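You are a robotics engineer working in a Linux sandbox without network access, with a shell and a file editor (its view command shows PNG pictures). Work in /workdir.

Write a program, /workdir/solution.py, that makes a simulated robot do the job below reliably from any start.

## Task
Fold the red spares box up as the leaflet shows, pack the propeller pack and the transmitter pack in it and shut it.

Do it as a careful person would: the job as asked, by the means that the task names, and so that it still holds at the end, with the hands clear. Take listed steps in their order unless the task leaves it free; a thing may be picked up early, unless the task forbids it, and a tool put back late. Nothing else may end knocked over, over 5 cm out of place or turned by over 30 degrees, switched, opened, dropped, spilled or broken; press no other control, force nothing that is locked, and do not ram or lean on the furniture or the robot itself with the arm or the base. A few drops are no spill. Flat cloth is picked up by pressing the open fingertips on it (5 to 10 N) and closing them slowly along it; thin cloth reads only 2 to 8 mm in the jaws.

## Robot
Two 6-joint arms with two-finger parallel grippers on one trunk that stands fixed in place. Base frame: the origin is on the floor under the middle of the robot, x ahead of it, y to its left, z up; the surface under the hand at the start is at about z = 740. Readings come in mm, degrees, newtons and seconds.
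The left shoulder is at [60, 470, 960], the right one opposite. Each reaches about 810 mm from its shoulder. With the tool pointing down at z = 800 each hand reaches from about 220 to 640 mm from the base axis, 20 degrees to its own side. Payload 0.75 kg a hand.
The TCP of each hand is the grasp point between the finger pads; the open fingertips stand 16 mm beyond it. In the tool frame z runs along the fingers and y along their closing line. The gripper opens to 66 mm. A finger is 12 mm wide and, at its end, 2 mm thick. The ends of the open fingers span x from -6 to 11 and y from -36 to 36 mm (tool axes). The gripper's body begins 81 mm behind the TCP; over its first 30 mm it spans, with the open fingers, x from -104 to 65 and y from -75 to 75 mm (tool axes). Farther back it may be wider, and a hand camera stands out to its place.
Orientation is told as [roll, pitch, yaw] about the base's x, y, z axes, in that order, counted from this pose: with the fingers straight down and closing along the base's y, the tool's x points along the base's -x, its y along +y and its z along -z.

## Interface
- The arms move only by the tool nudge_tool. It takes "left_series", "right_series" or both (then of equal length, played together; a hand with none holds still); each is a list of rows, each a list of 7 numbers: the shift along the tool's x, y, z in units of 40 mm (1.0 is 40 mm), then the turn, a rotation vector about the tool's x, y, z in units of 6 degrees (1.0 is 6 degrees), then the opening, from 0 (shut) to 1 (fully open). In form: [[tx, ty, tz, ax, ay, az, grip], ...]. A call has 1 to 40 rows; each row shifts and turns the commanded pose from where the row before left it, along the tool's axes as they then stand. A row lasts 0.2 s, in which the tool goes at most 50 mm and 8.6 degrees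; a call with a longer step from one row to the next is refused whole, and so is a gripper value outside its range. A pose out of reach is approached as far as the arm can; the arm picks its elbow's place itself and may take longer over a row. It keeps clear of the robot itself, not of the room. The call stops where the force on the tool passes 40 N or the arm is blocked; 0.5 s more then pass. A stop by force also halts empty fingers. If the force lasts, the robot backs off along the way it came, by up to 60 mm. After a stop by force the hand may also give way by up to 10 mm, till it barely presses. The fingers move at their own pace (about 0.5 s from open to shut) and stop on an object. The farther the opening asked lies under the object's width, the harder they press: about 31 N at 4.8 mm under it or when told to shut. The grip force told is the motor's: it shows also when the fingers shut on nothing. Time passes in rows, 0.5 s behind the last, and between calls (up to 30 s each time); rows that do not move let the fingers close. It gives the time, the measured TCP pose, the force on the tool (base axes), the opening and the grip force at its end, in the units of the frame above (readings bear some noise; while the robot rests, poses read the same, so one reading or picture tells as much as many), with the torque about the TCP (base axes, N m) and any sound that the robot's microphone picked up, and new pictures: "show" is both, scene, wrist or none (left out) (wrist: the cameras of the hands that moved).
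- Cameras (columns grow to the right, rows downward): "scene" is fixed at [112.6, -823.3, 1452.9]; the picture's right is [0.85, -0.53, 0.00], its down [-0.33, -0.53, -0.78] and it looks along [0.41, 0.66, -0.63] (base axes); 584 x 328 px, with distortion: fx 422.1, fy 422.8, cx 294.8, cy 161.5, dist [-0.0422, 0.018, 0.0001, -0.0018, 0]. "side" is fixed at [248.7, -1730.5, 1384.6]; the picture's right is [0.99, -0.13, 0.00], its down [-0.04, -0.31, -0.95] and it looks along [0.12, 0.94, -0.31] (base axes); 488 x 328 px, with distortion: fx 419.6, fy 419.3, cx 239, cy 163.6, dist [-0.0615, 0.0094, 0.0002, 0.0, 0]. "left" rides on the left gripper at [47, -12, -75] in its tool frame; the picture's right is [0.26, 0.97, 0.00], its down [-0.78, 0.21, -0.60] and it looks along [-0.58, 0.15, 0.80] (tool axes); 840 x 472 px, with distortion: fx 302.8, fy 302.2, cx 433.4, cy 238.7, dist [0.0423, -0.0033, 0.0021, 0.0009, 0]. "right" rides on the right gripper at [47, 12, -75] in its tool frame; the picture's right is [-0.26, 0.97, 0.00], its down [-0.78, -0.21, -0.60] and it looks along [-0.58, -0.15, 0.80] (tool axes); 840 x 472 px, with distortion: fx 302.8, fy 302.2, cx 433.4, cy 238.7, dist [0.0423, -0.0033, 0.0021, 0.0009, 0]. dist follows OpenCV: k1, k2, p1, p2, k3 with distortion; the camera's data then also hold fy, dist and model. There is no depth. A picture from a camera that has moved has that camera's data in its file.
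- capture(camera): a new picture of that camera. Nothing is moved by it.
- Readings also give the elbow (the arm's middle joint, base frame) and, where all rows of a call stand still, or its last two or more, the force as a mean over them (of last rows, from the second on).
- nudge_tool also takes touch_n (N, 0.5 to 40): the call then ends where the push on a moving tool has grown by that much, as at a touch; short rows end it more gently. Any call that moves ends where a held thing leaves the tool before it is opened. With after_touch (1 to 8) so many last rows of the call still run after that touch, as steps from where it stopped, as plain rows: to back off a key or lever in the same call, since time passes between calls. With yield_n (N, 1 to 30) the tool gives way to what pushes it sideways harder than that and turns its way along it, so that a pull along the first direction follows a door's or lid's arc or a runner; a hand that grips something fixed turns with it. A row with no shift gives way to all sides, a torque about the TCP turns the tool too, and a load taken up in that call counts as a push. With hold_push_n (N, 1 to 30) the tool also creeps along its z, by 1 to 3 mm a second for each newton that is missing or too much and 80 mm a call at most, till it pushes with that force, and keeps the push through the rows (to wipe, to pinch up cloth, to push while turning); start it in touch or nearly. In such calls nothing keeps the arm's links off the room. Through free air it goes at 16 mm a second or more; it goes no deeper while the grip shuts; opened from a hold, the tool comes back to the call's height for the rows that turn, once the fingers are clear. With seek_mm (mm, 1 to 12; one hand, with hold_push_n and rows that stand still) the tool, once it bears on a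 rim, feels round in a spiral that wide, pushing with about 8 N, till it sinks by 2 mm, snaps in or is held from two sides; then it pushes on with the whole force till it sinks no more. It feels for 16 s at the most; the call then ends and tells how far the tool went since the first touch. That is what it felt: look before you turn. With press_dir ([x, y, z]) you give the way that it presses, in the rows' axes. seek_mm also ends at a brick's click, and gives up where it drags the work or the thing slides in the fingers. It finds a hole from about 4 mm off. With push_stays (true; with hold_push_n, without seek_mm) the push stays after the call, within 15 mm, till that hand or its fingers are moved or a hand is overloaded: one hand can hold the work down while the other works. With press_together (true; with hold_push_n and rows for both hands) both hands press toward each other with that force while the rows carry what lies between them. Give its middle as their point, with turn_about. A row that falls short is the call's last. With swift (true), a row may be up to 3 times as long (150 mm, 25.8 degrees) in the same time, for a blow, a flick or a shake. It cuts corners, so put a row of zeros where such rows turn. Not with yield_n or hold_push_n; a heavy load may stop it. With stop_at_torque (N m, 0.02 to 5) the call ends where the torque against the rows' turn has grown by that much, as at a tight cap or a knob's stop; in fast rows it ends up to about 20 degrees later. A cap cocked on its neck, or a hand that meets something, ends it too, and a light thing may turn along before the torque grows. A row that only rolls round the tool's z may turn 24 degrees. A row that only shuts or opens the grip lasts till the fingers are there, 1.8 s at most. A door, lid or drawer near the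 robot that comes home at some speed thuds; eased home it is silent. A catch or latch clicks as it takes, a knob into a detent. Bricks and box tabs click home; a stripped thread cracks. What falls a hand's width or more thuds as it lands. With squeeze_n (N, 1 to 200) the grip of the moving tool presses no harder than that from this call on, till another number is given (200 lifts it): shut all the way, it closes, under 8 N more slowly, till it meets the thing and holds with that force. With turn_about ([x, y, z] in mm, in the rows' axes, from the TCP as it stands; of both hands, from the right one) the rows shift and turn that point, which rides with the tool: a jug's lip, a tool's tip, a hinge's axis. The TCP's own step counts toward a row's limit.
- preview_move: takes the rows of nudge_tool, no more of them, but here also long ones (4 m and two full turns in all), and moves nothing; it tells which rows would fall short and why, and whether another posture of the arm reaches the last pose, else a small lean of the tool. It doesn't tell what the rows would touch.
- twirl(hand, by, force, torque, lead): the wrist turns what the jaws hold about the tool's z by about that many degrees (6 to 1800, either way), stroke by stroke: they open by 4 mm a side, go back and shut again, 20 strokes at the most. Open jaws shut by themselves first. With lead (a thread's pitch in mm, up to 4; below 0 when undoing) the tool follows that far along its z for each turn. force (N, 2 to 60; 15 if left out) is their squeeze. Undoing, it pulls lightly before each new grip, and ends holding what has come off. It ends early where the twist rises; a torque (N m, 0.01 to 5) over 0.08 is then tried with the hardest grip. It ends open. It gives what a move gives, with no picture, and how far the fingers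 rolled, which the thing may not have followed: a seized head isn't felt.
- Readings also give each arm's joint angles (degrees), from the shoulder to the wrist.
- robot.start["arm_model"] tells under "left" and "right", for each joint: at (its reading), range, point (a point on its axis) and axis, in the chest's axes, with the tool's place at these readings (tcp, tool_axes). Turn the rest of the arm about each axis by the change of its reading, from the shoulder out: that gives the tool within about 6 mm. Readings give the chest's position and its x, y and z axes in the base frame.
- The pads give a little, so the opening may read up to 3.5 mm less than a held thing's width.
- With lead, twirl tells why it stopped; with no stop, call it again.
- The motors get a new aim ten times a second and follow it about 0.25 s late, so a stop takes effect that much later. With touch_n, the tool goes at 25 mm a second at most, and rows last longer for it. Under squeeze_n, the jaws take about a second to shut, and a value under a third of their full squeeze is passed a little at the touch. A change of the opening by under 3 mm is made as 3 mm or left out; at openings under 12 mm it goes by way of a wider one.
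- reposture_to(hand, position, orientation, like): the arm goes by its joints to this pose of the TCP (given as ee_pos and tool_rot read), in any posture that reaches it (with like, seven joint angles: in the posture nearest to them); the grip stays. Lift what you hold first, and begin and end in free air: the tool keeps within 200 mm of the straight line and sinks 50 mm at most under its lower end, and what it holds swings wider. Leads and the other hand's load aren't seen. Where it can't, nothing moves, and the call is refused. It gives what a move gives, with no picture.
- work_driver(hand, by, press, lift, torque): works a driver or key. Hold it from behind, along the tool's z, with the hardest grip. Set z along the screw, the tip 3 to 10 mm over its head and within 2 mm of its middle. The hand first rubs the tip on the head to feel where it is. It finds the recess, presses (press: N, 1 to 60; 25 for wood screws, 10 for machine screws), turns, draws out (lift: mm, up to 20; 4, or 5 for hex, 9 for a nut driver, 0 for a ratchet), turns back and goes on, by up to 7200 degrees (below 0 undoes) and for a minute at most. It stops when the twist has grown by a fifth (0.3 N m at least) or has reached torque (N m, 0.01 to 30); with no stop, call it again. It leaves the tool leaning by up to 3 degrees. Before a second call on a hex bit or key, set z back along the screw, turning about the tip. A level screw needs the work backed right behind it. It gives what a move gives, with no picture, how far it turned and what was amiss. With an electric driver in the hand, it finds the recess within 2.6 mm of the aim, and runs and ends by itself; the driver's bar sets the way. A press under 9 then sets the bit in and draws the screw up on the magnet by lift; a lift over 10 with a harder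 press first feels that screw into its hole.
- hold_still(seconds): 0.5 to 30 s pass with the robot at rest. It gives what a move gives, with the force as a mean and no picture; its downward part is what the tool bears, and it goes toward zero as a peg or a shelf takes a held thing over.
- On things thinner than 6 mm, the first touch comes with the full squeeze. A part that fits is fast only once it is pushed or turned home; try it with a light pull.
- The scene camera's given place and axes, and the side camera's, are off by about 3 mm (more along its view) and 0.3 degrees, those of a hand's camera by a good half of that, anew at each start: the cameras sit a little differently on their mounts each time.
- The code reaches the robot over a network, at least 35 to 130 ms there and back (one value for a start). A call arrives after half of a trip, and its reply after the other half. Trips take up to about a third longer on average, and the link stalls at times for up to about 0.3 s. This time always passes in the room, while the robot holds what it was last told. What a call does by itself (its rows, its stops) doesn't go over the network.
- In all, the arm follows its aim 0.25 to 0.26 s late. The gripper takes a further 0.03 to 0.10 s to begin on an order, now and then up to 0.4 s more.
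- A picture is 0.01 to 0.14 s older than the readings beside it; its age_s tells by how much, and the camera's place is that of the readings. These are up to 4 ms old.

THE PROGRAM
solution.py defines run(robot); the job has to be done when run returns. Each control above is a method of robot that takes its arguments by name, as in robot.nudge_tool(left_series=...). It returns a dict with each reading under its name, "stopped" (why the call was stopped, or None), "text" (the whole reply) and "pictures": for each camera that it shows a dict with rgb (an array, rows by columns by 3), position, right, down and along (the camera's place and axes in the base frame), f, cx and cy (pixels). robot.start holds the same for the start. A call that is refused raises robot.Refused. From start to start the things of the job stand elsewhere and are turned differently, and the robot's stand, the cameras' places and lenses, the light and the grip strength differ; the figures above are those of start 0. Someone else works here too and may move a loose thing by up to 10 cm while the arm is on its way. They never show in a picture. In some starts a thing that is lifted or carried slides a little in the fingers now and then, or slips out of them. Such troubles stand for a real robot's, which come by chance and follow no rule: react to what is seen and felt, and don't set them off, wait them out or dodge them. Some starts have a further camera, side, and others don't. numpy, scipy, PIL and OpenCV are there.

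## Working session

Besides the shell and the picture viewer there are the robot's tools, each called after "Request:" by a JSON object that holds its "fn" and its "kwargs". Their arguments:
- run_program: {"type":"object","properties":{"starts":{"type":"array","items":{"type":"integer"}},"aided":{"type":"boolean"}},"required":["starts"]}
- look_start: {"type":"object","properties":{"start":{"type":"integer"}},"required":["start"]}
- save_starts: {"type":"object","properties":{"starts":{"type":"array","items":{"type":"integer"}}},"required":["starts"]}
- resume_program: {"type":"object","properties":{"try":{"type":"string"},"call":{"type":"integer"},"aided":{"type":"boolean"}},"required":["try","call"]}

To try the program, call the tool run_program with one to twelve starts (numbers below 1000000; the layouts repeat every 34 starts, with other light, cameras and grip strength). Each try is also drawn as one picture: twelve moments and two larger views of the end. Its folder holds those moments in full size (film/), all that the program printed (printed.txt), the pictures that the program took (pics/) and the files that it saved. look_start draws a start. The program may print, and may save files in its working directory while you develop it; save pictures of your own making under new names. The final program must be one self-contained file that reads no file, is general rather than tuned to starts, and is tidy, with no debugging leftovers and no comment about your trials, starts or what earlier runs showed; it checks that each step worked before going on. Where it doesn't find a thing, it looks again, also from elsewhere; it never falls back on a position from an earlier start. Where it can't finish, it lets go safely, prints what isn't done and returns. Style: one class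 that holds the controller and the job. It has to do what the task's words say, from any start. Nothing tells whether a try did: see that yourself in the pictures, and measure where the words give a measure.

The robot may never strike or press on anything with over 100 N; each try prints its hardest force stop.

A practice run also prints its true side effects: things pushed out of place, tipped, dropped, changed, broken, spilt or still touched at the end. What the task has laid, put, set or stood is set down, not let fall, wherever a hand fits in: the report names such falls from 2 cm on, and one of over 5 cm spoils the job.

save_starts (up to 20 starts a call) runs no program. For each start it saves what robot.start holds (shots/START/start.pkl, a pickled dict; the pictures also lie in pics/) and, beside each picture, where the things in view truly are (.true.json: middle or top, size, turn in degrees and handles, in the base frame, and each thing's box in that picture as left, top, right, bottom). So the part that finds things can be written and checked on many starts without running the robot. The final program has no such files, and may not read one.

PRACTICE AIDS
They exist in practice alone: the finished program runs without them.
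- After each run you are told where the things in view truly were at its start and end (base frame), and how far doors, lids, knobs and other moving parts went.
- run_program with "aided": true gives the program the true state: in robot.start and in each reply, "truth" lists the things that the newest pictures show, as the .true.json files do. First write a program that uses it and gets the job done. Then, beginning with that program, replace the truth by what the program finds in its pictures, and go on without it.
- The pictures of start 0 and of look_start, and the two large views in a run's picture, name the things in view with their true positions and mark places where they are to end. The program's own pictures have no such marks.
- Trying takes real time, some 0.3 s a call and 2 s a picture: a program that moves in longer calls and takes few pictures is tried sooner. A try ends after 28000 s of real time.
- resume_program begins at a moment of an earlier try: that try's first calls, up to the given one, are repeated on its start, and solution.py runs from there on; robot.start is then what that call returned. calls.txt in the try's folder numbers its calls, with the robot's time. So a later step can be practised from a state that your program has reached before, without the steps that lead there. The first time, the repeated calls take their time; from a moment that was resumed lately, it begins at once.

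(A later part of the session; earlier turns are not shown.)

```bash
cd /workdir && cat src/d_carry.py src/e_folds.py
```

```text
    # ---- moving the box ----

    def press(self, hand, point, R, force, gap):
        """Sets the fingertips on the card at a point and presses it onto the table."""
        self.approach(hand, 80, point + 12 * UP, R, TIP + vec(5, 0, 0), gap)
        self.go(hand, dict(tip=point + 2 * UP), dict(push=-force * UP), step=5)

    def hold(self, hand, y, lean=35, force=19, gap=50):
        """Holds the box down on its middle line."""
        self.press(hand, self.world(0, y, 0), self.attitude(-90 * SIGN[hand], -lean * SIGN[hand]), force, gap)

    def withdraw(self, hand, y=200):
        """Lifts a hand off the box and takes it back toward its own end."""
        s = SIGN[hand]
        self.rise(hand)
        self.travel(hand, vec(self.place[0], self.place[1] - s * y, TABLE + 140), tool_axes(90 * s, 20 * s))

    def furthest(self, y, heading):
        """The largest x at which the box, so placed, stays clear of the leaflet's stand."""
        return min(self.room(b, 60) - a for a, b in np.vstack(footprint(vec(0, y, heading), self.angles))) - 15

    def slide(self, target):
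        """Slides the box with the right hand."""
        shift = vec(*(target - self.place[:2]), 0)
        shift *= 1 + min(.08, 5 / np.linalg.norm(shift))
        self.press(RIGHT, self.world(0, 35, 0), tool_axes(90, 20), 10, OPEN)
        self.go(RIGHT, dict(push=4 * unit(shift) - 10 * UP), dict(tip=self.goal(RIGHT)['tip'] + shift), dict(push=-10 * UP), step=10)
        self.place = vec(*target, self.place[2])
        self.rise(RIGHT)

    def swing(self, angle):
        """Turns the box with a fingertip of each hand, drawing it back where it would meet the leaflet."""
        path = [self.place]
        for heading in self.place[2] + np.linspace(0, angle, 9)[1:]:
            path.append(vec(min(path[-1][0], self.furthest(self.place[1], heading + angle / 8)), self.place[1], heading))
        frames, tracks = panel_frames(self.place, self.angles), {}
        for name in 'base', 'inner wall', 'lid', *[name for name in PANELS if 'ear' in name]:
            middle = PANELS[name].outline.mean(axis=0)
            if frames[name][0][2, 2] > cos(6):
                tracks[name] = np.array([vec(*placed(middle, place), TABLE) for place in path])
        self.withdraw(RIGHT, 260)
        plans = {}
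        for hand in HANDS:
            s = SIGN[hand]
            track = min(tracks.values(), key=lambda track: (s * track[:, 1]).max() + 2 * max(280 - track[:, 0].min(), 0))
            leans = [tool_axes(90 * s, lean * s) for lean in (15, 28, 40)]
            self.press(hand, track[0], min(leans, key=lambda R: sum(np.linalg.norm(shortfall(hand, p, R)) for p in track)), 10, 0)
            plans[hand] = [dict(tip=b + 2 * UP, push=3 * unit(b - a + 1e-6) - 10 * UP) for a, b in zip(track, track[1:])]
            plans[hand].append(dict(push=-10 * UP))
        self.move(plans, step=8)
        self.place = path[-1]
        self.rise(*HANDS)
        self.withdraw(LEFT, 310)

    def carry(self, x, y):
        """Brings the box to a place, with its lid to the right."""
        self.rise(*HANDS)
        self.travel(LEFT, vec(370, max(y, self.place[1]) + 270, TABLE + 150), tool_axes(-90, -15))
        for _ in range(12):
            self.look(RIGHT, (0, 95, -90, -12, 0))
            angle = (405 - self.place[2]) % 360 - 225
            straight = abs(angle) < 5
            target = vec(min(x if straight else self.place[0], self.furthest(y, self.place[2])), y)
            if (np.abs(target - self.place[:2]) > ((8, 18) if straight else 50)).any():
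                self.slide(target)
            elif not straight:
                self.swing(np.clip(angle, -45, 45))
            else:
                return
        raise Setback('the box does not follow the hands')

    def working_x(self, side, y):
        """Where the box leaves the hand room at its near or far edge, between the trunk and the leaflet."""
        foot = self.room(y, 200)
        return min(385, foot - 170) if side == 'far' else float(np.clip(foot - 165, 396, 440))

    # ---- folding ----

    def crease(self, name, along):
        """For a panel of the flat part: its outward direction, its width, and its points (out from the crease, up)."""
        panel = PANELS[name]
        foot = self.world(*(panel.hinge * (1, 1, 0) + along * np.abs(panel.out[[1, 0, 2]])))
        out = self.axes() @ panel.out
        return out, ((panel.outline - panel.hinge[:2]) @ panel.out[:2]).max(), lambda r, z: foot + r * out + z * UP

    def across(self, hand, name, lean, tilt):
        """Tool axes with the fingers closing across a crease, tilted toward the panel's free edge."""
        x, y, _ = PANELS[name].out
        return self.attitude(-90 * SIGN[hand], -lean * SIGN[hand], tilt * x) if x else self.attitude(180, tilt * y)

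    def pinch(self, hand, name, along, attempt, lean=0, top=28):
        """Starts a flat panel: one finger pins the card behind the crease, the other bears on the edge and tips it up."""
        arm, (out, width, point) = self.arms[hand], self.crease(name, along)
        upright, low = self.across(hand, name, lean, 0), vec(5 if lean else 0, 0, 0)
        tilt = (-.8, -.2, -1.4)[attempt % 3]

        def outer(gap):
            return finger(upright, out, gap) + low

        def inner(gap):
            return finger(upright, -out, gap) + low

        self.approach(hand, 80, point(width + 6, 8), self.across(hand, name, lean, -5), outer(OPEN))
        self.go(hand, dict(tip=point(width + 6, -3)), dict(push=-2 * UP), step=4, rest=False)
        arm.level = arm.level - np.clip(self.local(self.tip(hand))[2], -4, 4) * UP
        for inward in 3, 8, 12:
            self.go(hand, dict(tip=point(width - inward, 0)), step=3, rest=False)
            edge = (self.tip(hand) - point(0, 0)) @ out
            if edge < width - 1.5:
                break
        self.go(hand, dict(tip=point(edge - 1, 0), R=self.across(hand, name, lean, tilt), push=-18 * UP), step=3)
        edge = (self.tip(hand) - point(0, 0)) @ out
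        self.go(hand, dict(tip=point(edge, 0), at=outer(OPEN - 2), gap=width + 3), squeeze_n=10)
        self.go(hand, dict(tip=point(edge - arm.gap, CARD), at=inner(arm.gap), R=self.across(hand, name, lean, tilt + 1), gap=width + 1),
                dict(R=self.across(hand, name, lean, top)), twist=3, rest=False)
        arm.at, arm.grip = inner(arm.gap), arm.gap
        pinned = self.goal(hand)['tip']
        self.go(hand, dict(push=-2 * UP), dict(gap=OPEN, at=inner(OPEN), push=STILL), {}, dict(tip=pinned + 12 * UP + 3 * out),
                dict(tip=point(width + 8, 45), at=outer(OPEN), R=upright), dict(tip=point(width + 8, 100)), squeeze_n=200)
        self.angles[name] = 12

    def sweep(self, name, along, top, back, stiffness, press=0, tilt=-6, held=19):
        """The right hand's outer finger takes a raised panel round to `top`, and lets it return to `back`.

        With `press` it bears on the panel there for a while, which sets the crease. The left hand holds the box.
        """
        out, width, point = self.crease(name, along)
        R, start = self.across(RIGHT, name, 20, tilt), self.angles[name]

        def at_angle(angle, load=1.0):
            radial, forward_ = out * cos(angle) + UP * sin(angle), angle + np.interp(angle, [120, 150, 180], [0, 15, 0])
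            radius = width - 1 - 3 * ramp(angle, start, start + 15) - 6 * ramp(angle, 70, 100)
            tip = point(0, CARD / 2) + radius * radial + CARD / 2 * (out * sin(angle) - UP * cos(angle))
            tip[2] = max(tip[2] - 12 * (1 - ramp(angle, 70, 100)), TABLE + 3)
            force = stiffness * ramp(angle, start - 10, 135) + ((press - stiffness) * ramp(angle, 135, top) if press else 0)
            gap = 60 - 30 * ramp(angle, 40, 90)
            return dict(tip=tip, R=R, gap=gap, at=finger(R, out, gap), push=load * force * (UP * cos(forward_) - out * sin(forward_)))

        def follow(waypoints):
            self.move({RIGHT: waypoints, LEFT: [dict(push=-held * UP - w['push'] * (1, 1, 0)) for w in waypoints]}, step=8)

        first = at_angle(start, 0)
        self.approach(RIGHT, 70, first['tip'] + (9 + 14 * ramp(start, 20, 60)) * out, R, first['at'], first['gap'])
        follow([at_angle(angle) for angle in np.linspace(start, top, int((top - start) / 7) + 2)])
        if press:
            last = at_angle(top)
            for _ in range(3):
                short = (self.tip(RIGHT) - last['tip'])[2]
                if short < 1.5:
                    break
                last['push'] = last['push'] - .6 * min(short, 5) * UP
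                follow([last])
            self.call('hold_still', seconds=6)
        last = at_angle(back, 0)
        follow([at_angle(angle, .4 * (angle > 130)) for angle in np.linspace(top, back, 8)[1:]]
               + [dict(last, tip=last['tip'] + 8 * out + 45 * UP)])
        self.angles[name] = top * (.59 if press else .48)

    def fold_side(self, side):
        """Creases a side until it stands by itself."""
        name, s, top = side + ' side', 1 if side == 'near' else -1, 152
        self.unsure = {name: (-3, 120), side + ' front ear': (-60, 15), side + ' back ear': (-60, 15)}
        self.carry(self.working_x(side, -130), -80)
        for attempt in range(9):
            self.look(RIGHT, (-10 * s, 95, -90, -12, 0), (95 * s, 70, -90, -20, -5 * s))
            angle = self.angles[name]
            if angle >= 85:
                return
            if angle < 9:
                self.pinch(RIGHT, name, 50, attempt, lean=8)
                continue
            self.withdraw(RIGHT, 110)
            self.hold(LEFT, -55)
            if angle < 40:
                self.sweep(name, 48, 105, 60, 4.5)
            else:
                self.sweep(name, 48, top, 88, 4.5, press=12)
                self.angles.update({f'{side} {end} ear': -24 for end in ('front', 'back')})
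                top = min(top + 4, 160)
            self.withdraw(LEFT)
        raise Setback(f'the {name} does not stay up')

    def bend_ear(self, hand, side, name, top):
        """Grips an ear and swings it in, well past square, so that it stays square."""
        sx, sy = 1 if side == 'near' else -1, SIGN[hand]

        def at_angle(angle, x=86.5):
            return dict(tip=self.world(sx * (x - 46 * sin(angle)), sy * (78.2 + 46 * cos(angle)), 33),
                        R=self.attitude(sx * sy * (90 + angle)))

        start = float(np.clip(self.angles[name], -25, 90))
        self.approach(hand, 70, gap=60, **at_angle(start, 86.5 + 45 / np.tan(np.radians(np.clip(self.angles[side + ' side'], 60, 100)))))
        self.go(hand, dict(gap=0), {}, {}, at_angle(start))
        if self.arms[hand].gap > .8:
            self.go(hand, *map(at_angle, np.linspace(start, top, int((top - start) / 7) + 2)), step=10, twist=7)
            self.call('hold_still', seconds=6)
            self.go(hand, *map(at_angle, np.linspace(top, 85, 9)), twist=7, rest=False)
            self.angles[name] = 86
        self.go(hand, dict(gap=24), {}, dict(tip=self.goal(hand)['tip'] + 70 * UP))

    def fold_ears(self, hand):
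        """Folds in the two ears at a hand's end of the box, while the other hand holds it."""
        end, other, s = ('front', RIGHT, -1) if hand == LEFT else ('back', LEFT, 1)
        names, tops = {side: f'{side} {end} ear' for side in ('far', 'near')}, dict.fromkeys(('far', 'near'), 150.5 - 1.5 * s)
        self.unsure = dict.fromkeys(names.values(), (-60, 120))
        self.carry(370, -20)
        self.withdraw(other)
        for _ in range(4):
            self.look(hand, *[(x, 80 * s, -90 * s, -12 * s, 0) for x in (-45, 45)])
            open_sides = [side for side, name in names.items() if self.angles[name] < 82]
            if not open_sides:
                self.withdraw(hand)
                return
            self.withdraw(hand)
            self.hold(other, -122 * s, lean=36, force=14)
            for side in open_sides:
                self.bend_ear(hand, side, names[side], tops[side])
                tops[side] = min(tops[side] + 4, 160)
            self.withdraw(other)
        raise Setback(f'the {end} ears do not stay in')

    def roll_over(self, path):
        """Takes the left hand's inner finger along (Y from the front crease, Z, lean, gap, push along Y, push up)."""
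        waypoints = []
        for y, z, lean, gap, forth, up in path:
            R = self.attitude(180, lean)
            waypoints.append(dict(tip=self.world(0, y - 81.5, z), R=R, gap=gap, at=finger(R, self.axes()[:, 1], gap),
                                  push=self.axes() @ vec(0, forth, up)))
        self.go(LEFT, *waypoints, step=7, twist=3, rest=False)

    def raise_front(self):
        """With the box held, a finger under the inner wall's edge raises the front wall and bends the inner wall over."""
        self.withdraw(LEFT)
        self.hold(RIGHT, 38, lean=24, force=16, gap=8)
        self.approach(LEFT, 60, self.world(0, -199, 4), self.attitude(180, 45), gap=0)
        self.roll_over([(-106, 3, 45, 0, 0, 0), (-98, 17, 45, 0, 0, 0), (-80, 34, 45, 0, 1, 1), (-61, 50, 45, 0, 1, 1),
                        (-42, 70, 45, 0, 1, 1), (-22, 86, 42, 0, 1, 0), (0, 94, 36, 0, 1, 0), (18, 88, 30, 20, 1, -1),
                        (29, 77, 24, 44, 1, -2), (33, 66, 18, 46, 0, -3)])
        self.go(RIGHT, dict(push=STILL), dict(tip=self.world(0, 50, 70)), dict(tip=self.world(0, 170, 120)))

    def clamp_front(self):
        """Takes the inner wall down, squeezes it against the front wall and leans it until its tabs click home."""
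        self.roll_over([(35, 56, 12, 44, 0, -4), (36, 46, 6, 41, 0, -4), (35, 34, 0, 39, 0, -4), (31, 23, -3, 35, 0, -4),
                        (26, 21, -4, 30, 0, -2), (20, 21, -4, 23, 0, 0), (14, 22, -4, 17, 0, 0), (9, 22, -4, 11, 0, 0),
                        (5, 22, -3, 0, 0, 0)])
        for squeeze in 200, 12, 200:
            self.set_gap(LEFT, 0, squeeze_n=squeeze)
        for lean in -8, -13, -18, -22:
            if self.heard.count('click') < 2:
                self.go(LEFT, dict(R=self.attitude(180, lean)), twist=2)
        self.set_gap(LEFT, 50)
        self.rise(LEFT)
        self.angles.update({'front wall': 90, 'wall top': 79, 'inner wall': 100})
        self.angles.update(dict.fromkeys(('far side', 'near side', 'far front ear', 'near front ear'), 90))

    def fold_front(self):
        """Folds the front wall up, and the wall's top and the inner wall over the ears, until both tabs have clicked."""
        self.unsure = {'front wall': (-3, 100), 'wall top': (-3, 100), 'inner wall': (-3, 115)}
        self.carry(375, -85)
        self.withdraw(RIGHT)
        for attempt in range(9):
            y = -130 if self.angles['front wall'] < 45 else -70
            self.look(LEFT, (0, y, 90, 12, 0), (30, y + 20, 180, 15 - (y + 130) * .4, -20))
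            wall, top, inner = (self.angles[name] for name in self.unsure)
            if wall > 75 and top + inner > 150:
                if self.heard.count('click') >= 2:
                    return
                self.approach(LEFT, 50, self.world(0, -70, 75), self.attitude(180, 15), gap=46)
                self.clamp_front()
            elif wall + top + inner < 7:
                self.pinch(LEFT, 'inner wall', 0, attempt, top=42)
            else:
                self.raise_front()
                self.clamp_front()
        raise Setback('the front wall does not lock')

    def fold_wing(self, side):
        """Creases a wing of the lid until it stands square by itself."""
        name, s, top = side + ' wing', 1 if side == 'near' else -1, 156
        self.unsure = {name: (-3, 120)}
        self.carry(self.working_x(side, -170), 50)
        for attempt in range(9):
            self.look(RIGHT, (0, 260, -90, -8, 0), (95 * s, 240, -90, -18, -5 * s))
            angle = self.angles[name]
            if angle >= 89:
                return
            if angle < 9:
                self.pinch(RIGHT, name, 228, attempt, lean=8)
                continue
            self.withdraw(RIGHT, 300)
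            self.hold(LEFT, 152, force=16)
            if angle < 40:
                self.sweep(name, 235, 105, 60, 5)
            else:
                self.sweep(name, 235, top, 90, 5, press=6)
                top = min(top + 4, 164)
            self.withdraw(LEFT, 60)
        raise Setback(f'the {name} does not stay up')

    def fold_flap(self):
        """Creases the flap only so far that it will spring against the front wall and keep the lid shut."""
        self.unsure = {'flap': (-3, 90)}
        self.carry(385, 50)
        for attempt in range(7):
            self.look(RIGHT, (0, 290, -90, -8, 0), (30, 270, 180, -5, -20))
            if self.angles['flap'] >= 42:
                return
            if self.angles['flap'] < 9:
                self.pinch(RIGHT, 'flap', 0, attempt)
                continue
            self.withdraw(RIGHT, 320)
            self.hold(LEFT, 152, force=16)
            self.sweep('flap', 0, 105, 60, 5, tilt=-20)
            self.withdraw(LEFT, 60)
        raise Setback('the flap does not stay up')
```

```bash
cd /workdir && cat src/f_lid.py src/g_packs.py src/h_job.py; echo ------; cat dev/tail.py; echo ------; cat /tmp/p6.py; cat l.sh; cat dev/sub.py
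```

```text
    # ---- the back wall and the lid ----

    def on_lid(self, wall, lid, r, depth=2.0, x=0.0):
        """The point r along the lid and `depth` out from its middle plane, for angles of the back wall and the lid."""
        both = wall + lid
        return self.world(x, 81.5 + 51 * cos(wall) + r * cos(both) + depth * sin(both),
                          CARD / 2 + 51 * sin(wall) + r * sin(both) - depth * cos(both))

    def hold_rim(self):
        """The left hand holds the box down by the top of its front wall."""
        self.approach(LEFT, 55, self.world(0, -78.5, 62), self.attitude(180, 48), gap=0)
        self.go(LEFT, dict(tip=self.world(0, -78.5, 54)), dict(push=-16 * UP), step=4)

    def leave_rim(self):
        self.go(LEFT, dict(push=STILL), dict(tip=self.world(0, -112, 62)), dict(tip=self.world(0, -135, 130), R=self.attitude(180, 35)), step=12)

    def lift_lid(self):
        """Lifts the lid off the table by its near wing, so that a finger can get under it."""
        def at_share(share):
            return dict(tip=self.on_lid(60 * share, 12 * share, 83, -18, 80), R=self.attitude(-90, 40 * share - 15))

        self.approach(RIGHT, 80, gap=40, **at_share(0))
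        self.set_gap(RIGHT, 0, squeeze_n=15)
        if self.arms[RIGHT].gap > .8:
            self.go(RIGHT, *map(at_share, (.25, .5, .75, 1)), step=10, twist=4)
            self.call('hold_still', seconds=4)
            self.go(RIGHT, at_share(.8), at_share(.6), rest=False)
            self.angles['back wall'] = 21
        self.go(RIGHT, dict(gap=30), {}, {}, dict(tip=self.goal(RIGHT)['tip'] + self.axes() @ vec(0, -10, 70)), squeeze_n=200)

    def raise_lid(self, gap):
        """The right hand gets under the lid's edge and pushes it up until the back wall stands square."""
        wall, lid = self.angles['back wall'], self.angles['lid']
        R, under = self.attitude(180, -55), self.axes() @ vec(0, -cos(59), -sin(59)) * 40
        self.travel(RIGHT, self.world(0, 350, 230), self.attitude(180, -35), gap=0)
        self.go(RIGHT, dict(tip=self.on_lid(wall, lid, 153) + under + 45 * self.axes()[:, 1] + 15 * UP, R=R),
                dict(tip=self.on_lid(wall, lid, 153) + under + 22 * self.axes()[:, 1]), free=True)
        shares = np.linspace(0, 1, 4)
        self.go(RIGHT, *[dict(tip=self.on_lid(wall + (50 - wall) * t, lid + (4 - lid) * t, 153) + under) for t in shares],
                dict(tip=self.on_lid(65, 8, 110)), self.behind_lid(80, 10, 80, -55, gap / 3), self.behind_lid(90, 15, 61, -54, gap), step=10)

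    def behind_lid(self, wall, lid, r, lean, gap=OPEN):
        """The waypoint at which the right hand's upper finger bears on the outside of the lid."""
        R = self.attitude(180, lean)
        return dict(tip=self.on_lid(wall, lid, r), R=R, gap=gap, at=finger(R, -self.axes()[:, 1], gap))

    def look_at_lid(self):
        self.withdraw(RIGHT, 340)
        self.look(LEFT, (0, 0, 90, 25, 0), (40, 40, 180, 20, -25))

    def fold_back(self):
        """Creases the back wall; it springs back to a slant, which leaves the box open for the packs."""
        self.unsure = {'back wall': (-3, 90), 'lid': (-6, 30)}
        for _ in range(6):
            self.look_at_lid()
            if self.angles['back wall'] >= 33:
                return
            self.hold_rim()
            if self.angles['back wall'] + self.angles['lid'] < 13:
                self.lift_lid()
            else:
                self.raise_lid(0)
                self.call('hold_still', seconds=6)
                self.go(RIGHT, dict(tip=self.on_lid(70, 10, 90)), dict(tip=self.on_lid(50, 4, 120)), dict(tip=self.world(0, 300, 150)), step=10)
                self.angles.update({'back wall': 42, 'lid': 0})
            self.leave_rim()
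        raise Setback('the back wall does not stay up')

    def round_corner(self, ajar, flap, reach, depth=CARD / 2, force=0.0):
        """Waypoints at which the left hand spans the lid's front corner, one finger on the lid and one on the flap.

        The lid is `ajar` degrees from shut, the flap is bent by `flap`, and the finger is `reach` down the flap.
        """
        slope, back = flap - ajar, self.axes()[:, 1]
        upper = self.on_lid(90, 90 - ajar, 128)
        lower = self.on_lid(90, 90 - ajar, 153.1, 0) + self.axes() @ vec(0, -reach * cos(slope) - depth * sin(slope),
                                                                         -reach * sin(slope) + depth * cos(slope))
        span = (upper - lower) @ self.axes()
        R, gap = self.attitude(180, np.degrees(np.arctan2(span[2], span[1]))), min(np.linalg.norm(span), OPEN)
        return {LEFT: [dict(tip=upper, R=R, gap=gap, at=finger(R, back, gap), push=force * back)], RIGHT: [dict(push=-force * back)]}

    def shut(self):
        """Brings the lid over, bends the flap in behind the front wall and presses the lid down."""
        self.unsure = {'back wall': (20, 95), 'lid': (-6, 100)}
        self.look_at_lid()
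        self.hold_rim()
        self.raise_lid(OPEN)
        self.go(RIGHT, *[self.behind_lid(90, lid, 60, lean) for lid, lean in ((30, -50), (45, -45), (55, -40), (62, -35))], step=8)
        self.leave_rim()
        self.go(LEFT, dict(tip=self.world(0, -110, 175), R=self.attitude(180, 15), gap=OPEN), *self.round_corner(42, 55, 40, 8)[LEFT], step=12)
        for stage in ((30, 55, 38, 6), (24, 56, 34), (24, 75, 32, 1.4, 1), (24, 95, 32, 1.4, 1.7), (23, 115, 32, 1.4, 2.5),
                      (14, 110, 28, 1.4, 2.5), (13, 85, 24), (12, 50, 24)):
            self.move(self.round_corner(*stage), step=5)
        R = self.attitude(180, 10)
        for ajar, force in (12, 0), (5, 0), (-.5, 2):
            self.go(LEFT, dict(tip=self.on_lid(90, 90 - ajar, 130), R=R, gap=OPEN, at=finger(R, self.axes()[:, 1], OPEN), push=-force * UP), step=6)
        self.call('hold_still', seconds=6)
        self.go(RIGHT, dict(tip=self.goal(RIGHT)['tip'] + self.axes() @ vec(0, 15, 40)), dict(tip=self.world(0, 150, 150)), step=10)
        self.go(LEFT, dict(tip=self.world(0, -50, 110), push=STILL), step=10)
        self.angles.update({'back wall': 90, 'lid': 91, 'flap': 88})
        self.withdraw(RIGHT, 300)
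        self.look(LEFT, (0, -40, 90, 25, 0), (60, -20, 180, 15, -30))

    # ---- the packs ----

    def outline(self, name, place=None):
        """Points round the edge of a pack."""
        corners = placed(rectangle(PACKS[name]), self.packs[name] if place is None else place)
        return np.vstack([np.linspace(a, b, 12) for a, b in zip(corners, np.roll(corners, 1, axis=0))])

    def along_pack(self, tip, heading, like=0.0):
        """Upright tool axes along a heading, the way round that leaves the left wrist's last joint nearest to `like`."""
        def awkwardness(R):
            roll = inverse(LEFT, tip - R @ TIP, R)[5]
            return abs(roll - like) + 999 * (abs(roll) > 160)

        return min((tool_axes(heading + half) for half in (0, 180)), key=awkwardness)

    def find_pack(self, name, floor=0.0):
        """Looks at a pack closely, and all over the table if it is not where it was."""
        for across in 0, -110, 110:
            if name in self.packs:
                spot = vec(*self.packs[name][:2], TABLE)
                attitudes = tool_axes(-90, -8), self.along_pack(spot, self.packs[name][2])
                views = [self.view_from(LEFT, spot - 190 * R[:, 2] + 15 * R[:, 0], R) for R in attitudes]
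                if self.spot_pack(name, views, spot[:2], floor):
                    return
                del self.packs[name]
            self.spot_pack(name, self.overview([LEFT], across))
        raise Setback(f'the {name} is nowhere to be seen')

    def drag_pack(self, name):
        """Draws a pack toward the left shoulder with the fingertips."""
        spot = vec(*self.packs[name][:2], TABLE + PACK_HEIGHT)
        out = (spot - shoulder(LEFT)) * (1, 1, 0)
        shift = -unit(out) * max(np.linalg.norm(out) - 520, 60)
        frame = about(2, np.degrees(np.arctan2(out[1], out[0])))
        R = min((tool_axes(0, 0, tilt, frame) for tilt in (15, 25, 35, 42, 48)), key=lambda R: np.linalg.norm(shortfall(LEFT, spot, R)))
        self.press(LEFT, spot, R, 5, 20)
        self.go(LEFT, dict(push=2 * unit(shift) - 5 * UP), dict(tip=self.goal(LEFT)['tip'] + shift, R=tool_axes(0, 0, 10, frame)),
                dict(push=-5 * UP), step=10, twist=3)
        self.packs[name] = self.packs[name] + shift
        self.rise(LEFT)

    def take_pack(self, name):
        """Grips a pack across its middle, drawing it within reach first if need be; gives the tool's axes."""
        for _ in range(6):
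            self.find_pack(name)
            spot = vec(*self.packs[name][:2], TABLE + 5)
            R = self.along_pack(spot, self.packs[name][2])
            if shortfall(LEFT, spot, R).any() or spot[0] > self.room(spot[1], 100) - 70:
                self.drag_pack(name)
                continue
            self.approach(LEFT, 70, spot + 28 * UP, R)
            self.go(LEFT, dict(tip=spot), step=8)
            self.set_gap(LEFT, 0, 7, squeeze_n=20)
            if abs(self.arms[LEFT].gap - PACKS[name][1] + 1) < 5:
                return R
            self.set_gap(LEFT, OPEN, squeeze_n=200)
            self.rise(LEFT)
        raise Setback(f'the {name} cannot be gripped')

    def move_pack(self, name, place, floor, height):
        """Takes a pack, carries it at a height and sets it down on a floor; if that goes wrong it puts the pack back."""
        R = self.take_pack(name)
        origin, spot = self.goal(LEFT)['tip'], vec(*place[:2], TABLE + floor + 5)
        try:
            self.go(LEFT, dict(tip=origin + height * UP), step=12)
            self.travel(LEFT, spot + height * UP, self.along_pack(spot, place[2], self.arms[LEFT].aim[5]), 0, 20)
            self.go(LEFT, dict(tip=spot + 8 * UP), step=10)
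            self.go(LEFT, dict(tip=spot - UP), step=3)
        except Setback:
            if self.arms[LEFT].gap > PACKS[name][1] - 6:
                self.rise(LEFT, height=130)
                self.jump(LEFT, origin + 125 * UP, R)
                self.go(LEFT, dict(tip=origin), step=10)
            raise
        self.packs[name] = place
        self.set_gap(LEFT, PACKS[name][1] + 9, squeeze_n=200)
        self.rise(LEFT)

    def clear_table(self):
        """Lays the packs to the left of where the folding goes on."""
        self.stand_by(RIGHT)
        for _ in range(6):
            astray = [name for name in PACKS if name not in self.packs or self.outline(name)[:, 1].min() < 245]
            if not astray:
                return
            for name in PACKS.keys() - self.packs.keys():
                self.find_pack(name)
            name = min(astray, key=lambda name: np.linalg.norm(self.packs[name][:2] - shoulder(LEFT)[:2]))
            others = self.outline(next(other for other in PACKS if other != name))

            def merit(place):
                gap = np.linalg.norm(self.outline(name, place)[:, None] - others, axis=2).min()
                return min(gap, 45) + .1 * abs(place[0] - 445) - .03 * abs(place[0] - self.packs[name][0])

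            self.move_pack(name, max((vec(x, 290, 0) for x in np.linspace(305, 565, 14)
                                      if abs(x - 435) <= 132 - PACKS[name][0] / 2), key=merit), 0, 26)
            self.find_pack(name)
        raise Setback('the packs stay in the way')

    def pack(self, name, y):
        """Lays a pack in the box, across it at y."""
        for _ in range(4):
            self.look_at_lid()
            self.move_pack(name, vec(*self.world(0, y, 0)[:2], self.place[2]), CARD, 68)
            self.find_pack(name, CARD)
            if (np.abs([self.local(vec(*point, 0))[:2] for point in self.outline(name)]) < (82, 74)).all():
                return
        raise Setback(f'the {name} does not lie in the box')

    # ---- the job ----

    def go_home(self):
        for hand in HANDS:
            self.jump(hand, vec(340, -SIGN[hand] * 270, TABLE + 300), tool_axes(0))

    def let_go(self):
        """Opens the fingers a little and takes both hands straight up, then apart."""
        for action in ([partial(self.set_gap, hand, min(self.arms[hand].gap + 12, OPEN), squeeze_n=200) for hand in HANDS]
                       + [partial(self.rise, hand, height=200) for hand in HANDS] + [self.go_home]):
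            try:
                action()
            except Setback as setback:
                print(f'While letting go: {setback}')

    def prepare(self):
        """Lays the blank where both hands reach it, and calibrates the arms there."""
        self.carry(self.working_x('far', -130), -80)
        self.calibrate(8)

    def steps(self):
        """The job in the leaflet's order."""
        return [('find the blank', self.survey),
                ('lay the packs aside', self.clear_table),
                ('bring the blank within reach', self.prepare),
                ('fold the far side', partial(self.fold_side, 'far')),
                ('fold the near side', partial(self.fold_side, 'near')),
                ('fold the back ears', partial(self.fold_ears, RIGHT)),
                ('fold the front ears', partial(self.fold_ears, LEFT)),
                ('fold and lock the front wall', self.fold_front),
                ('fold the far wing', partial(self.fold_wing, 'far')),
                ('fold the near wing', partial(self.fold_wing, 'near')),
                ('fold the flap', self.fold_flap),
                ('fold the back wall', self.fold_back),
                ('pack the propeller pack', partial(self.pack, 'propeller pack', -24)),
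                ('pack the transmitter pack', partial(self.pack, 'transmitter pack', 36)),
                ('shut the lid', self.shut)]

    def persist(self, text, step):
        """Does a step, letting go and beginning it again after a setback; False if it keeps failing."""
        for _ in range(4):
            try:
                step()
                return True
            except Setback as setback:
                print(f'Setback in "{text}": {setback}')
                self.let_go()
        return False

    def run(self):
        steps = self.steps()
        for done, (text, step) in enumerate(steps):
            if not self.persist(text, step):
                print('Not done: ' + ', '.join(text for text, _ in steps[done:]) + '.')
                return
        self.let_go()
        print('The box is folded, packed and shut.')


def run(robot):
    BoxPacker(robot).run()
------


# ======== dev harness ========
import sys, pickle, glob, time, traceback
from scipy.spatial import cKDTree
np.set_printoptions(suppress=True, precision=1, linewidth=220)
TRUE = {'right side':'near side','left side':'far side','right front ear':'near front ear','left front ear':'far front ear','right back ear':'near back ear','left back ear':'far back ear','right lid wing':'near wing','left lid wing':'far wing','lid flap':'flap'}
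SH = {n:''.join(w[0] for w in n.split()) if n not in ('lid','flap','far wing') else {'far wing':'fwi'}.get(n,n) for n in CREASES}
def _box(x,y,z,d=6):
    g=[np.linspace(a,b,max(2,int(abs(b-a)/d)+1)) for a,b in (x,y,z)]; P=np.stack(np.meshgrid(*g,indexing='ij'),-1); m=np.ones(P.shape[:3],bool); m[1:-1,1:-1,1:-1]=False
    return P[m]
_BODY={h:np.vstack([_box((-22,22),(-76,76),(-70,-82)),_box((-32,28),(-76,76),(-82,-100)),_box((-35,20),(-20,20),(-100,-125)),_box((-100,-60),(-27,27),(-88,-128)),_box((-60,-35),(-15,15),(-105,-122)),
      _box((20,62),(SIGN[h]*2,SIGN[h]*22),(-67,-86)),_box((-35,32),(-33,33),(-125,-225))]) for h in HANDS}
_F={}
def cloud(h,q,g):
    p,R,ax,pt=forward(h,q); g=int(round(g))
    if g not in _F:
        out=[]
        for z in np.arange(16.8,-70,-4):
            f=lambda v:np.interp(-z,[-16.8,35,50,70],v); x0,x1,y0,y1=f([-2.8,-23,-28,-20]),f([7.3,22,28,20]),f([0,4,5,6]),f([1.3,24,27,27])
            for s in (1,-1): out.append(_box((x0,x1),(s*(g/2+y0),s*(g/2+y1)),(z,z),4))
        _F[g]=np.unique(np.vstack(out),axis=0)
    d=unit(pt[3]-pt[2]); a=unit(np.cross(d,UP)); b=np.cross(d,a)
    fore=np.array([pt[2]+d*t+(a*cos(w)+b*sin(w))*(38 if t>200 else 30) for t in range(0,301,10) for w in range(0,360,30)])
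    return np.vstack([p+_F[g]@R.T,p+_BODY[h]@R.T,fore])
LAST=[None]; _fit=fit_box
def fit_box(*a):
    LAST[0]=_fit(*a); return LAST[0]
class Dev(BoxPacker):
    def __init__(s,robot):
        s.T={}; s.n=0; s.views=[]; s.t0=time.process_time(); sys.stdout=s.out=open('o.txt','w',buffering=1); super().__init__(robot)
    def read(s,r):
        super().read(r); s.fresh=set()
        for t in r.get('truth',[]):
            n=t['name'].replace('red spares ','').replace('box ',''); n=TRUE.get(n,n); s.T[n]=t; s.fresh.add(n)
        for k in r:
            if 'reach' in k or k=='heard': print('   !',s.n,k[:22],str(r[k])[:110])
        if r.get('stopped'): print('   ! STOP',s.n,r['stopped'][:110],[f.name for f in traceback.extract_stack()[-9:-4]])
    def call(s,control,**a):
        s.n+=1; r=super().call(control,**a)
        if control!='capture':
            for h in HANDS:
                if np.linalg.norm(r.get(h+'_contact_force',0))>33: print(f'   ! {s.n} F{h[0]}',vec(*r[h+'_contact_force']),[f.name for f in traceback.extract_stack()[-6:-3]])
            c={h:cloud(h,A.q+s.errors[h][:6],A.gap) for h,A in s.arms.items()}
            d=cKDTree(c[LEFT]).query(c[RIGHT],distance_upper_bound=60)[0].min()
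            if d<8: print(f'   ! {s.n} HH{d:.0f}',[f.name for f in traceback.extract_stack()[-7:-3]])
        return r
    def true_place(s):
        b=s.T['box']; return vec(*b['centre'][:2],b['yaw'])
    def ang(s,n): return s.T.get(n,{}).get('now',np.nan)
    def err(s):
        if 'box' not in s.T: return ''
        e=s.place-s.true_place(); e[2]=wrap(e[2]); return f'e{e}'+(f" t{s.T['box']['tilt']}" if s.T['box'].get('tilt') else '')
    def snapshot(s,hand):
        v=super().snapshot(hand); v.n=s.n; v.rgb=s.reply['pictures'][hand]['rgb']
        s.views.append(dict(n=s.n,hand=hand,reply={k:x for k,x in s.reply.items() if k not in ('pictures','text')},pic={k:x for k,x in s.reply['pictures'][hand].items() if k!='rgb'},
                            errors=dict(s.errors),place=s.place.copy(),angles=dict(s.angles),T=dict(s.T),arms={h:(A.q.copy(),A.gap) for h,A in s.arms.items()}))
        return v
    def learn(s,view):
        ok=super().learn(view)
        if s.verbose or not ok: print(' learn',view.n,view.hand[0],ok,s.errors[view.hand][:9],s.err())
        return ok
    verbose=False
    def track(s,views):
        ranges=dict(s.unsure)
        s.views[-1]['track']=([v.n for v in views],ranges); ok=super().track(views); names=set(ranges)
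        print(' see',views[-1].n,views[-1].hand[0],'' if ok else 'FAILED',f'{LAST[0].agree.sum()}/{len(LAST[0].agree)}',s.place,s.err(),' '.join(f'{SH[n]}={s.angles[n]:.0f}/{s.ang(n):.0f}' for n in CREASES if n in names or n in s.fresh and abs(s.angles[n]-s.ang(n))>4))
        return ok
    def spot_pack(s,name,views,*a,**k):
        ok=super().spot_pack(name,views,*a,**k); t=s.T.get(name); e=''
        if ok and t: e=s.packs[name]-vec(*t['centre'][:2],t['yaw']); e[2]=wrap(e[2],180)
        print(' pack',views[-1].n,name[:4],s.packs[name] if ok else 'NOT FOUND',e); return ok
    def jump(s,hand,tip,R):
        if s.n>3: print('   jump',s.n,hand,[f.name for f in traceback.extract_stack()[-5:-1]])
        super().jump(hand,tip,R)
    def pinch(s,hand,name,*a,**k):
        super().pinch(hand,name,*a,**k); print(f' pinch {s.n} level {s.arms[hand].level[2]:.1f}')
    def mark(s,name):
        pickle.dump({k:v for k,v in vars(s).items() if k not in ('robot','out','views','reply','t0')},open(f'cp_{name}.pkl','wb')); print(f'== {name} at call {s.n} t={s.reply.get("t")} cpu={time.process_time()-s.t0:.0f}')
    def load(s,run,name):
        vars(s).update(pickle.load(open(glob.glob(f'/workdir/runs/{run}*/cp_{name}.pkl')[0],'rb')))
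    def save(s): pickle.dump(s.views,open('views.pkl','wb'))
def whole(s,first=0):
    for k,(text,step) in enumerate(s.steps()):
        if k<first: continue
        if not s.persist(text,step): break
        s.mark(str(k))
def run(robot):
    s=Dev(robot)
    try: script(s)
    except Setback as e: print('SETBACK',s.n,e)
    except Exception: traceback.print_exc(file=sys.stdout)
    s.save()
------
def probe(s,hand,name,along,lean,S,P=27,H=3,top=30):
    self=s; s.place=s.true_place()+s.bias; arm=s.arms[hand]
    out, width, point = self.crease(name, along)
    upright, low = self.across(hand, name, lean, 0), vec(5*np.sign(lean), 0, 0)
    outer=lambda gap: finger(upright, out, gap) + low
    inner=lambda gap: finger(upright, -out, gap) + low
    A=lambda t: self.across(hand, name, lean, t)
    Fz=lambda: s.reply[hand+"_contact_force"][2]
    more=lambda: arm.push-np.clip(P-Fz(),-6,6)*UP
    self.approach(hand, 40, point(width + 6, 8), A(-5), outer(OPEN))
    self.go(hand, dict(tip=point(width + 6, -3)), dict(push=-2*UP), step=4, rest=False); p0=s.true_place()
    arm.level = arm.level - np.clip(self.local(self.tip(hand))[2], -4, 4) * UP
    for inward in 3, 8, 12:
        self.go(hand, dict(tip=point(width - inward, 0)), step=3, rest=False)
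        edge = (self.tip(hand) - point(0, 0)) @ out
        if edge < width - 1.5: break
    self.go(hand, dict(tip=point(edge - 1, 0), R=A(-1.7), push=-20 * UP), step=3)
    edge = (self.tip(hand) - point(0, 0)) @ out
    o=f' {SH[name]} l{lean} S{S} F{Fz():.0f}'
    def G():
        F=vec(*s.reply[hand+"_contact_force"]); return f' |{arm.gap:.0f}/{s.reply[hand+"_grip_force"]:.0f} a{s.ang(name):.0f} F{F@out:.0f},{F[2]:.0f}'
    self.go(hand, dict(tip=point(edge, 0), at=outer(OPEN - 2), gap=width + 1), squeeze_n=10); o+=G(); g=arm.gap
    self.go(hand, dict(tip=point(edge - g, CARD), at=inner(g), R=A(-.7),push=arm.push-H*out), dict(R=A(2)), twist=3, rest=False); o+=G()
    self.go(hand, dict(R=A(3),push=more()), twist=3, rest=False); o+=G()
    self.go(hand, dict(R=A(4),push=more()),{}, twist=3, rest=False,squeeze_n=S); o+=G()
    for t in 14,top:
        self.go(hand, dict(R=A(t)), twist=3, rest=False); o+=G()
        if s.reply[hand+"_grip_force"]<3: break
    arm.at, arm.grip = inner(arm.gap), arm.gap; pinned = self.goal(hand)['tip']
    self.go(hand, dict(push=-2 * UP), dict(gap=OPEN, at=inner(OPEN), push=STILL), {}, dict(tip=pinned + 12 * UP + 3 * out), dict(tip=point(width + 8, 45), at=outer(OPEN), R=upright), squeeze_n=200)
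    r=s.ang(name)+(s.ang('wall top') if name=='inner wall' else 0)
    print(o,f'rest {r:.0f} moved',s.true_place()-p0); return r
def tryit(s,*a,**k):
    try: return probe(s,*a,**k)
    except Setback as e:
        print('sb'); s.let_go(); return 0
#!/bin/bash
# l.sh run [pattern] : condensed logs
for d in /workdir/runs/$1*; do echo "#### $(basename $d)"; grep -v "^ learn" $d/o.txt | python3 /workdir/dev/cond.py "$2"; done
def sub(p,*pairs):
    p='/workdir/'+p; s=open(p).read()
    for a,b in pairs:
        assert s.count(a)==1,(p,a,s.count(a)); s=s.replace(a,b)
    open(p,'w').write(s)
def between(p,start,end,new):
    p='/workdir/'+p; s=open(p).read(); i=s.index(start); j=s.index(end,i+1) if end else len(s)
    open(p,'w').write(s[:i]+new+s[j:])
```

```bash
cd /workdir && ls runs | tail -20; for d in runs/059*; do echo "## $d"; grep -v "^ learn\|^ see\|^ pack" $d/o.txt | cut -c1-230 | head -24; done | head -120
```

```text
054_start31
054_start7
055_start0
055_start17
055_start7
056_start0
056_start17
056_start3
056_start7
057_start0
057_start3
057_start7
058_start3
059_start0
059_start11
059_start19
059_start20
059_start3
059_start32
059_start5
## runs/059_start0
== cal at call 164 t=None cpu=20
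 fs l0 S14 F14 |64/8 a0 F8,17 |64/9 a5 F12,11 |63/9 a6 F13,15 |63/12 a8 F14,19 |62/13 a20 F16,19 |55/8 a36 F13,19 rest 12 moved [-13.  -2.  -1.]
   ! 212 Fr [-15.5  -9.9  31.2] ['tryit', 'probe', 'go']
   ! STOP 213 stopped in row 2 (right hand): the force on the tool passed its limit at 40 N (the readings are from after the ['series', 'tryit', 'probe', 'go', 'move']
sb
   jump 217 left ['series', 'tryit', 'let_go', 'go_home']
   jump 218 right ['series', 'tryit', 'let_go', 'go_home']
   ! 232 Fr [-14.4  -8.8  31.2] ['tryit', 'probe', 'go']
   ! STOP 233 stopped in row 2 (right hand): the force on the tool passed its limit at 44 N (the readings are from after the ['series', 'tryit', 'probe', 'go', 'move']
sb
   jump 237 left ['series', 'tryit', 'let_go', 'go_home']
   jump 238 right ['series', 'tryit', 'let_go', 'go_home']
   ! 252 Fr [-17.   -9.9  32.5] ['tryit', 'probe', 'go']
 ns l0 S24 F18 |62/9 a22 F0,18 |62/8 a27 F5,19 |61/9 a29 F4,23 |56/12 a30 F5,25 |54/8 a42 F7,26 |54/7 a36 F17,32 rest 23 moved [10.  1.  0.]
 nw l0 S14 F16 |64/8 a0 F-2,13 |64/9 a6 F5,19 |64/9 a7 F4,21 |64/12 a9 F3,25 |62/12 a22 F7,27 |43/0 a11 F5,24 rest 11 moved [ 1. -1.  0.]
 fwi l0 S14 F16 |65/9 a0 F6,14 |65/7 a6 F13,10 |65/9 a8 F12,14 |65/12 a10 F14,18 |64/12 a24 F15,18 |44/0 a13 F8,18 rest 13 moved [ -5.  -1. 358.]
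   ! 324 Fr [ -9.  -13.6  32.9] ['tryit', 'probe', 'go']
   ! STOP 325 stopped in row 1 (right hand): the force on the tool passed its limit at 47 N (the readings are from after the ['series', 'tryit', 'probe', 'go', 'move']
sb
   jump 329 left ['series', 'tryit', 'let_go', 'go_home']
   jump 330 right ['series', 'tryit', 'let_go', 'go_home']
   ! 344 Fr [ -6.6 -12.7  30.3] ['tryit', 'probe', 'go']
 flap l0 S19 F18 |64/10 a17 F-2,16 |62/7 a23 F3,18 |62/8 a25 F3,22 |57/17 a27 F4,29 |50/11 a40 F10,29 |46/0 a60 F13,30 rest 30 moved [0. 5. 0.]
   ! STOP 374 stopped in row 8 (left hand): the force on the tool passed its limit at 40 N (the readings are from after the  ['series', 'tryit', 'probe', 'go', 'move']
## runs/059_start11
== cal at call 211 t=None cpu=24
 fs l0 S14 F15 |66/9 a0 F-2,14 |66/9 a5 F12,11 |65/8 a7 F13,15 |65/13 a8 F15,19 |64/13 a21 F15,21 |57/8 a38 F9,15 rest 15 moved [-18.   1.  -1.]
   ! 280 Fr [-13.8  -6.   30.7] ['tryit', 'probe', 'go']
 ns l0 S14 F16 |64/9 a0 F-2,14 |64/8 a5 F5,17 |64/8 a6 F3,23 |64/13 a8 F5,23 |63/11 a20 F8,28 |60/12 a39 F14,31 rest 14 moved [1. 0. 0.]
SETBACK 416 the box does not follow the hands
## runs/059_start19
== cal at call 145 t=None cpu=17
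 fs l0 S14 F15 |66/9 a0 F5,14 |65/8 a5 F12,10 |65/8 a7 F11,15 |65/15 a8 F12,19 |64/12 a20 F13,19 |51/0 a8 F10,18 rest 8 moved [-15.  -4. 360.]
   ! 192 Fr [-11.7  -8.3  30.4] ['tryit', 'probe', 'go']
   ! STOP 193 stopped in row 2 (right hand): the force on the tool passed its limit at 41 N (the readings are from after the ['series', 'tryit', 'probe', 'go', 'move']
sb
   jump 197 left ['series', 'tryit', 'let_go', 'go_home']
   jump 198 right ['series', 'tryit', 'let_go', 'go_home']
   ! 212 Fr [-12.2  -8.   29.9] ['tryit', 'probe', 'go']
   ! STOP 213 stopped in row 2 (right hand): the force on the tool passed its limit at 44 N (the readings are from after the ['series', 'tryit', 'probe', 'go', 'move']
sb
   jump 217 left ['series', 'tryit', 'let_go', 'go_home']
   jump 218 right ['series', 'tryit', 'let_go', 'go_home']
 ns l0 S24 F15 |63/8 a22 F4,15 |59/9 a27 F3,19 |59/8 a29 F4,23 |54/3 a30 F5,30 |52/0 a42 F9,27 rest 21 moved [8. 1. 1.]
   ! 259 Fr [-13.9  -6.7  30.6] ['tryit', 'probe', 'go']
   ! STOP 260 stopped in row 2 (right hand): the force on the tool passed its limit at 47 N (the readings are from after the ['series', 'tryit', 'probe', 'go', 'move']
sb
   jump 264 left ['series', 'tryit', 'let_go', 'go_home']
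   jump 265 right ['series', 'tryit', 'let_go', 'go_home']
 nw l0 S19 F20 |66/10 a17 F2,15 |65/9 a24 F5,19 |65/9 a25 F5,26 |60/12 a27 F6,24 |50/11 a40 F12,28 |46/4 a60 F16,28 rest 27 moved [8. 2. 1.]
 fwi l0 S14 F16 |65/9 a1 F4,16 |65/9 a7 F12,12 |65/8 a9 F13,15 |65/15 a10 F14,20 |64/14 a25 F12,21 |46/0 a16 F8,16 rest 16 moved [-5. -1. -2.]
   ! 322 Fr [ -8.2 -13.8  29.5] ['tryit', 'probe', 'go']
 flap l0 S14 F19 |64/8 a1 F-1,15 |64/8 a7 F5,20 |64/10 a9 F4,25 |64/15 a10 F5,26 |58/12 a24 F5,24 |50/10 a41 F14,30 rest 15 moved [0. 8. 1.]
   ! STOP 352 stopped in row 9 (left hand): the force on the tool passed its limit at 40 N (the readings are from after the  ['series', 'tryit', 'probe', 'go', 'move']
sb
## runs/059_start20
   ! 79 left hand out of reach row 3 (row 3: the arm would meet the robot's body; short by 3.0 mm and 0.0 degrees)
== cal at call 138 t=None cpu=19
 fs l0 S14 F17 |66/8 a0 F14,16 |66/8 a5 F13,12 |66/8 a7 F16,15 |65/12 a8 F16,19 |64/13 a21 F14,21 |50/0 a13 F10,16 rest 13 moved [-14.  -3. 359.]
   ! 185 Fr [-15.7 -10.2  32.8] ['tryit', 'probe', 'go']
   ! STOP 186 stopped in row 2 (right hand): the force on the tool passed its limit at 45 N (the readings are from after the ['series', 'tryit', 'probe', 'go', 'move']
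sb
   jump 190 left ['series', 'tryit', 'let_go', 'go_home']
   jump 191 right ['series', 'tryit', 'let_go', 'go_home']
   ! 204 Fr [-13.9  -9.3  32.1] ['tryit', 'probe', 'go']
   ! STOP 205 stopped in row 1 (right hand): the force on the tool passed its limit at 45 N (the readings are from after the ['series', 'tryit', 'probe', 'go', 'move']
sb
   jump 209 left ['series', 'tryit', 'let_go', 'go_home']
   jump 210 right ['series', 'tryit', 'let_go', 'go_home']
 ns l0 S24 F15 |59/7 a24 F2,12 |52/2 a29 F5,19 |52/2 a30 F4,23 |52/2 a32 F4,26 |51/0 a43 F6,28 rest 23 moved [3. 0. 0.]
   ! 250 Fr [-14.3  -8.5  32.2] ['tryit', 'probe', 'go']
   ! STOP 251 stopped in row 1 (right hand): the force on the tool passed its limit at 47 N (the readings are from after the ['series', 'tryit', 'probe', 'go', 'move']
sb
   jump 255 left ['series', 'tryit', 'let_go', 'go_home']
   jump 256 right ['series', 'tryit', 'let_go', 'go_home']
   ! 270 Fr [-13.6  -8.5  31. ] ['tryit', 'probe', 'go']
   ! STOP 271 stopped in row 2 (right hand): the force on the tool passed its limit at 47 N (the readings are from after the ['series', 'tryit', 'probe', 'go', 'move']
sb
   jump 275 left ['series', 'tryit', 'let_go', 'go_home']
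   jump 276 right ['series', 'tryit', 'let_go', 'go_home']
## runs/059_start3
== cal at call 152 t=None cpu=19
 fs l0 S14 F15 |66/8 a0 F-1,16 |66/8 a6 F14,11 |66/9 a7 F8,16 |65/13 a8 F12,19 |64/12 a21 F14,20 |51/0 a13 F10,19 rest 13 moved [-12.   1.  -1.]
   ! 199 Fr [-16.4  -8.9  32.6] ['tryit', 'probe', 'go']
   ! STOP 200 stopped in row 2 (right hand): the force on the tool passed its limit at 45 N (the readings are from after the ['series', 'tryit', 'probe', 'go', 'move']
sb
   jump 204 left ['series', 'tryit', 'let_go', 'go_home']
   jump 205 right ['series', 'tryit', 'let_go', 'go_home']
   ! 218 Fr [-15.8  -9.4  30.4] ['tryit', 'probe', 'go']
 ns l0 S19 F17 |66/8 a14 F-0,14 |65/8 a20 F5,19 |65/8 a21 F6,22 |65/16 a22 F4,27 |54/12 a34 F10,28 |52/0 a51 F15,30 rest 24 moved [9. 0. 0.]
   ! 246 Fr [-15.4  -8.3  33.2] ['tryit', 'probe', 'go']
   ! STOP 247 stopped in row 2 (right hand): the force on the tool passed its limit at 47 N (the readings are from after the ['series', 'tryit', 'probe', 'go', 'move']
sb
   jump 251 left ['series', 'tryit', 'let_go', 'go_home']
   jump 252 right ['series', 'tryit', 'let_go', 'go_home']
   ! STOP 266 stopped in row 2 (right hand): the force on the tool passed its limit at 44 N (the readings are from after the ['series', 'tryit', 'probe', 'go', 'move']
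sb
   jump 270 left ['series', 'tryit', 'let_go', 'go_home']
   jump 271 right ['series', 'tryit', 'let_go', 'go_home']
 nw l0 S24 F18 |56/7 a30 F-1,12 |50/7 a39 F4,18 |47/7 a45 F4,22 |47/6 a47 F2,26 |44/0 a60 F7,28 rest 30 moved [-2. -1.  0.]
 fwi l0 S14 F16 |66/8 a1 F1,14 |65/8 a7 F7,11 |65/8 a8 F9,15 |65/13 a10 F11,18 |64/13 a25 F13,18 |43/0 a16 F4,18 rest 16 moved [-5.  1. -2.]
   ! 327 Fr [ -7.3 -10.5  30.5] ['tryit', 'probe', 'go']
   ! STOP 328 stopped in row 2 (right hand): the force on the tool passed its limit at 42 N (the readings are from after the ['series', 'tryit', 'probe', 'go', 'move']
sb
   jump 332 left ['series', 'tryit', 'let_go', 'go_home']
## runs/059_start32
== cal at call 138 t=None cpu=18
 fs l0 S14 F17 |66/9 a0 F-1,18 |65/8 a5 F11,12 |65/8 a7 F11,16 |65/13 a8 F11,20 |64/11 a21 F14,19 |60/10 a41 F12,20 rest 15 moved [-8.  0.  0.]
   ! 200 Fr [-13.5  -8.5  30.9] ['tryit', 'probe', 'go']
 ns l0 S14 F17 |66/10 a0 F-1,15 |65/8 a6 F7,19 |65/8 a7 F5,23 |65/13 a8 F5,25 |64/11 a20 F7,27 |62/12 a40 F13,31 rest 15 moved [3. 0. 0.]
   ! STOP 229 stopped in row 2 (right hand): the force on the tool passed its limit at 43 N (the readings are from after the ['series', 'tryit', 'probe', 'go', 'move']
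sb
   jump 233 left ['series', 'tryit', 'let_go', 'go_home']
   jump 234 right ['series', 'tryit', 'let_go', 'go_home']
   ! STOP 247 stopped in row 6 (right hand): the force on the tool passed its limit at 44 N (the readings are from after the ['series', 'tryit', 'probe', 'go', 'move']
sb
   jump 251 left ['series', 'tryit', 'let_go', 'go_home']
   jump 252 right ['series', 'tryit', 'let_go', 'go_home']
   ! STOP 265 stopped in row 2 (right hand): the force on the tool passed its limit at 48 N (the readings are from after the ['series', 'tryit', 'probe', 'go', 'move']
```

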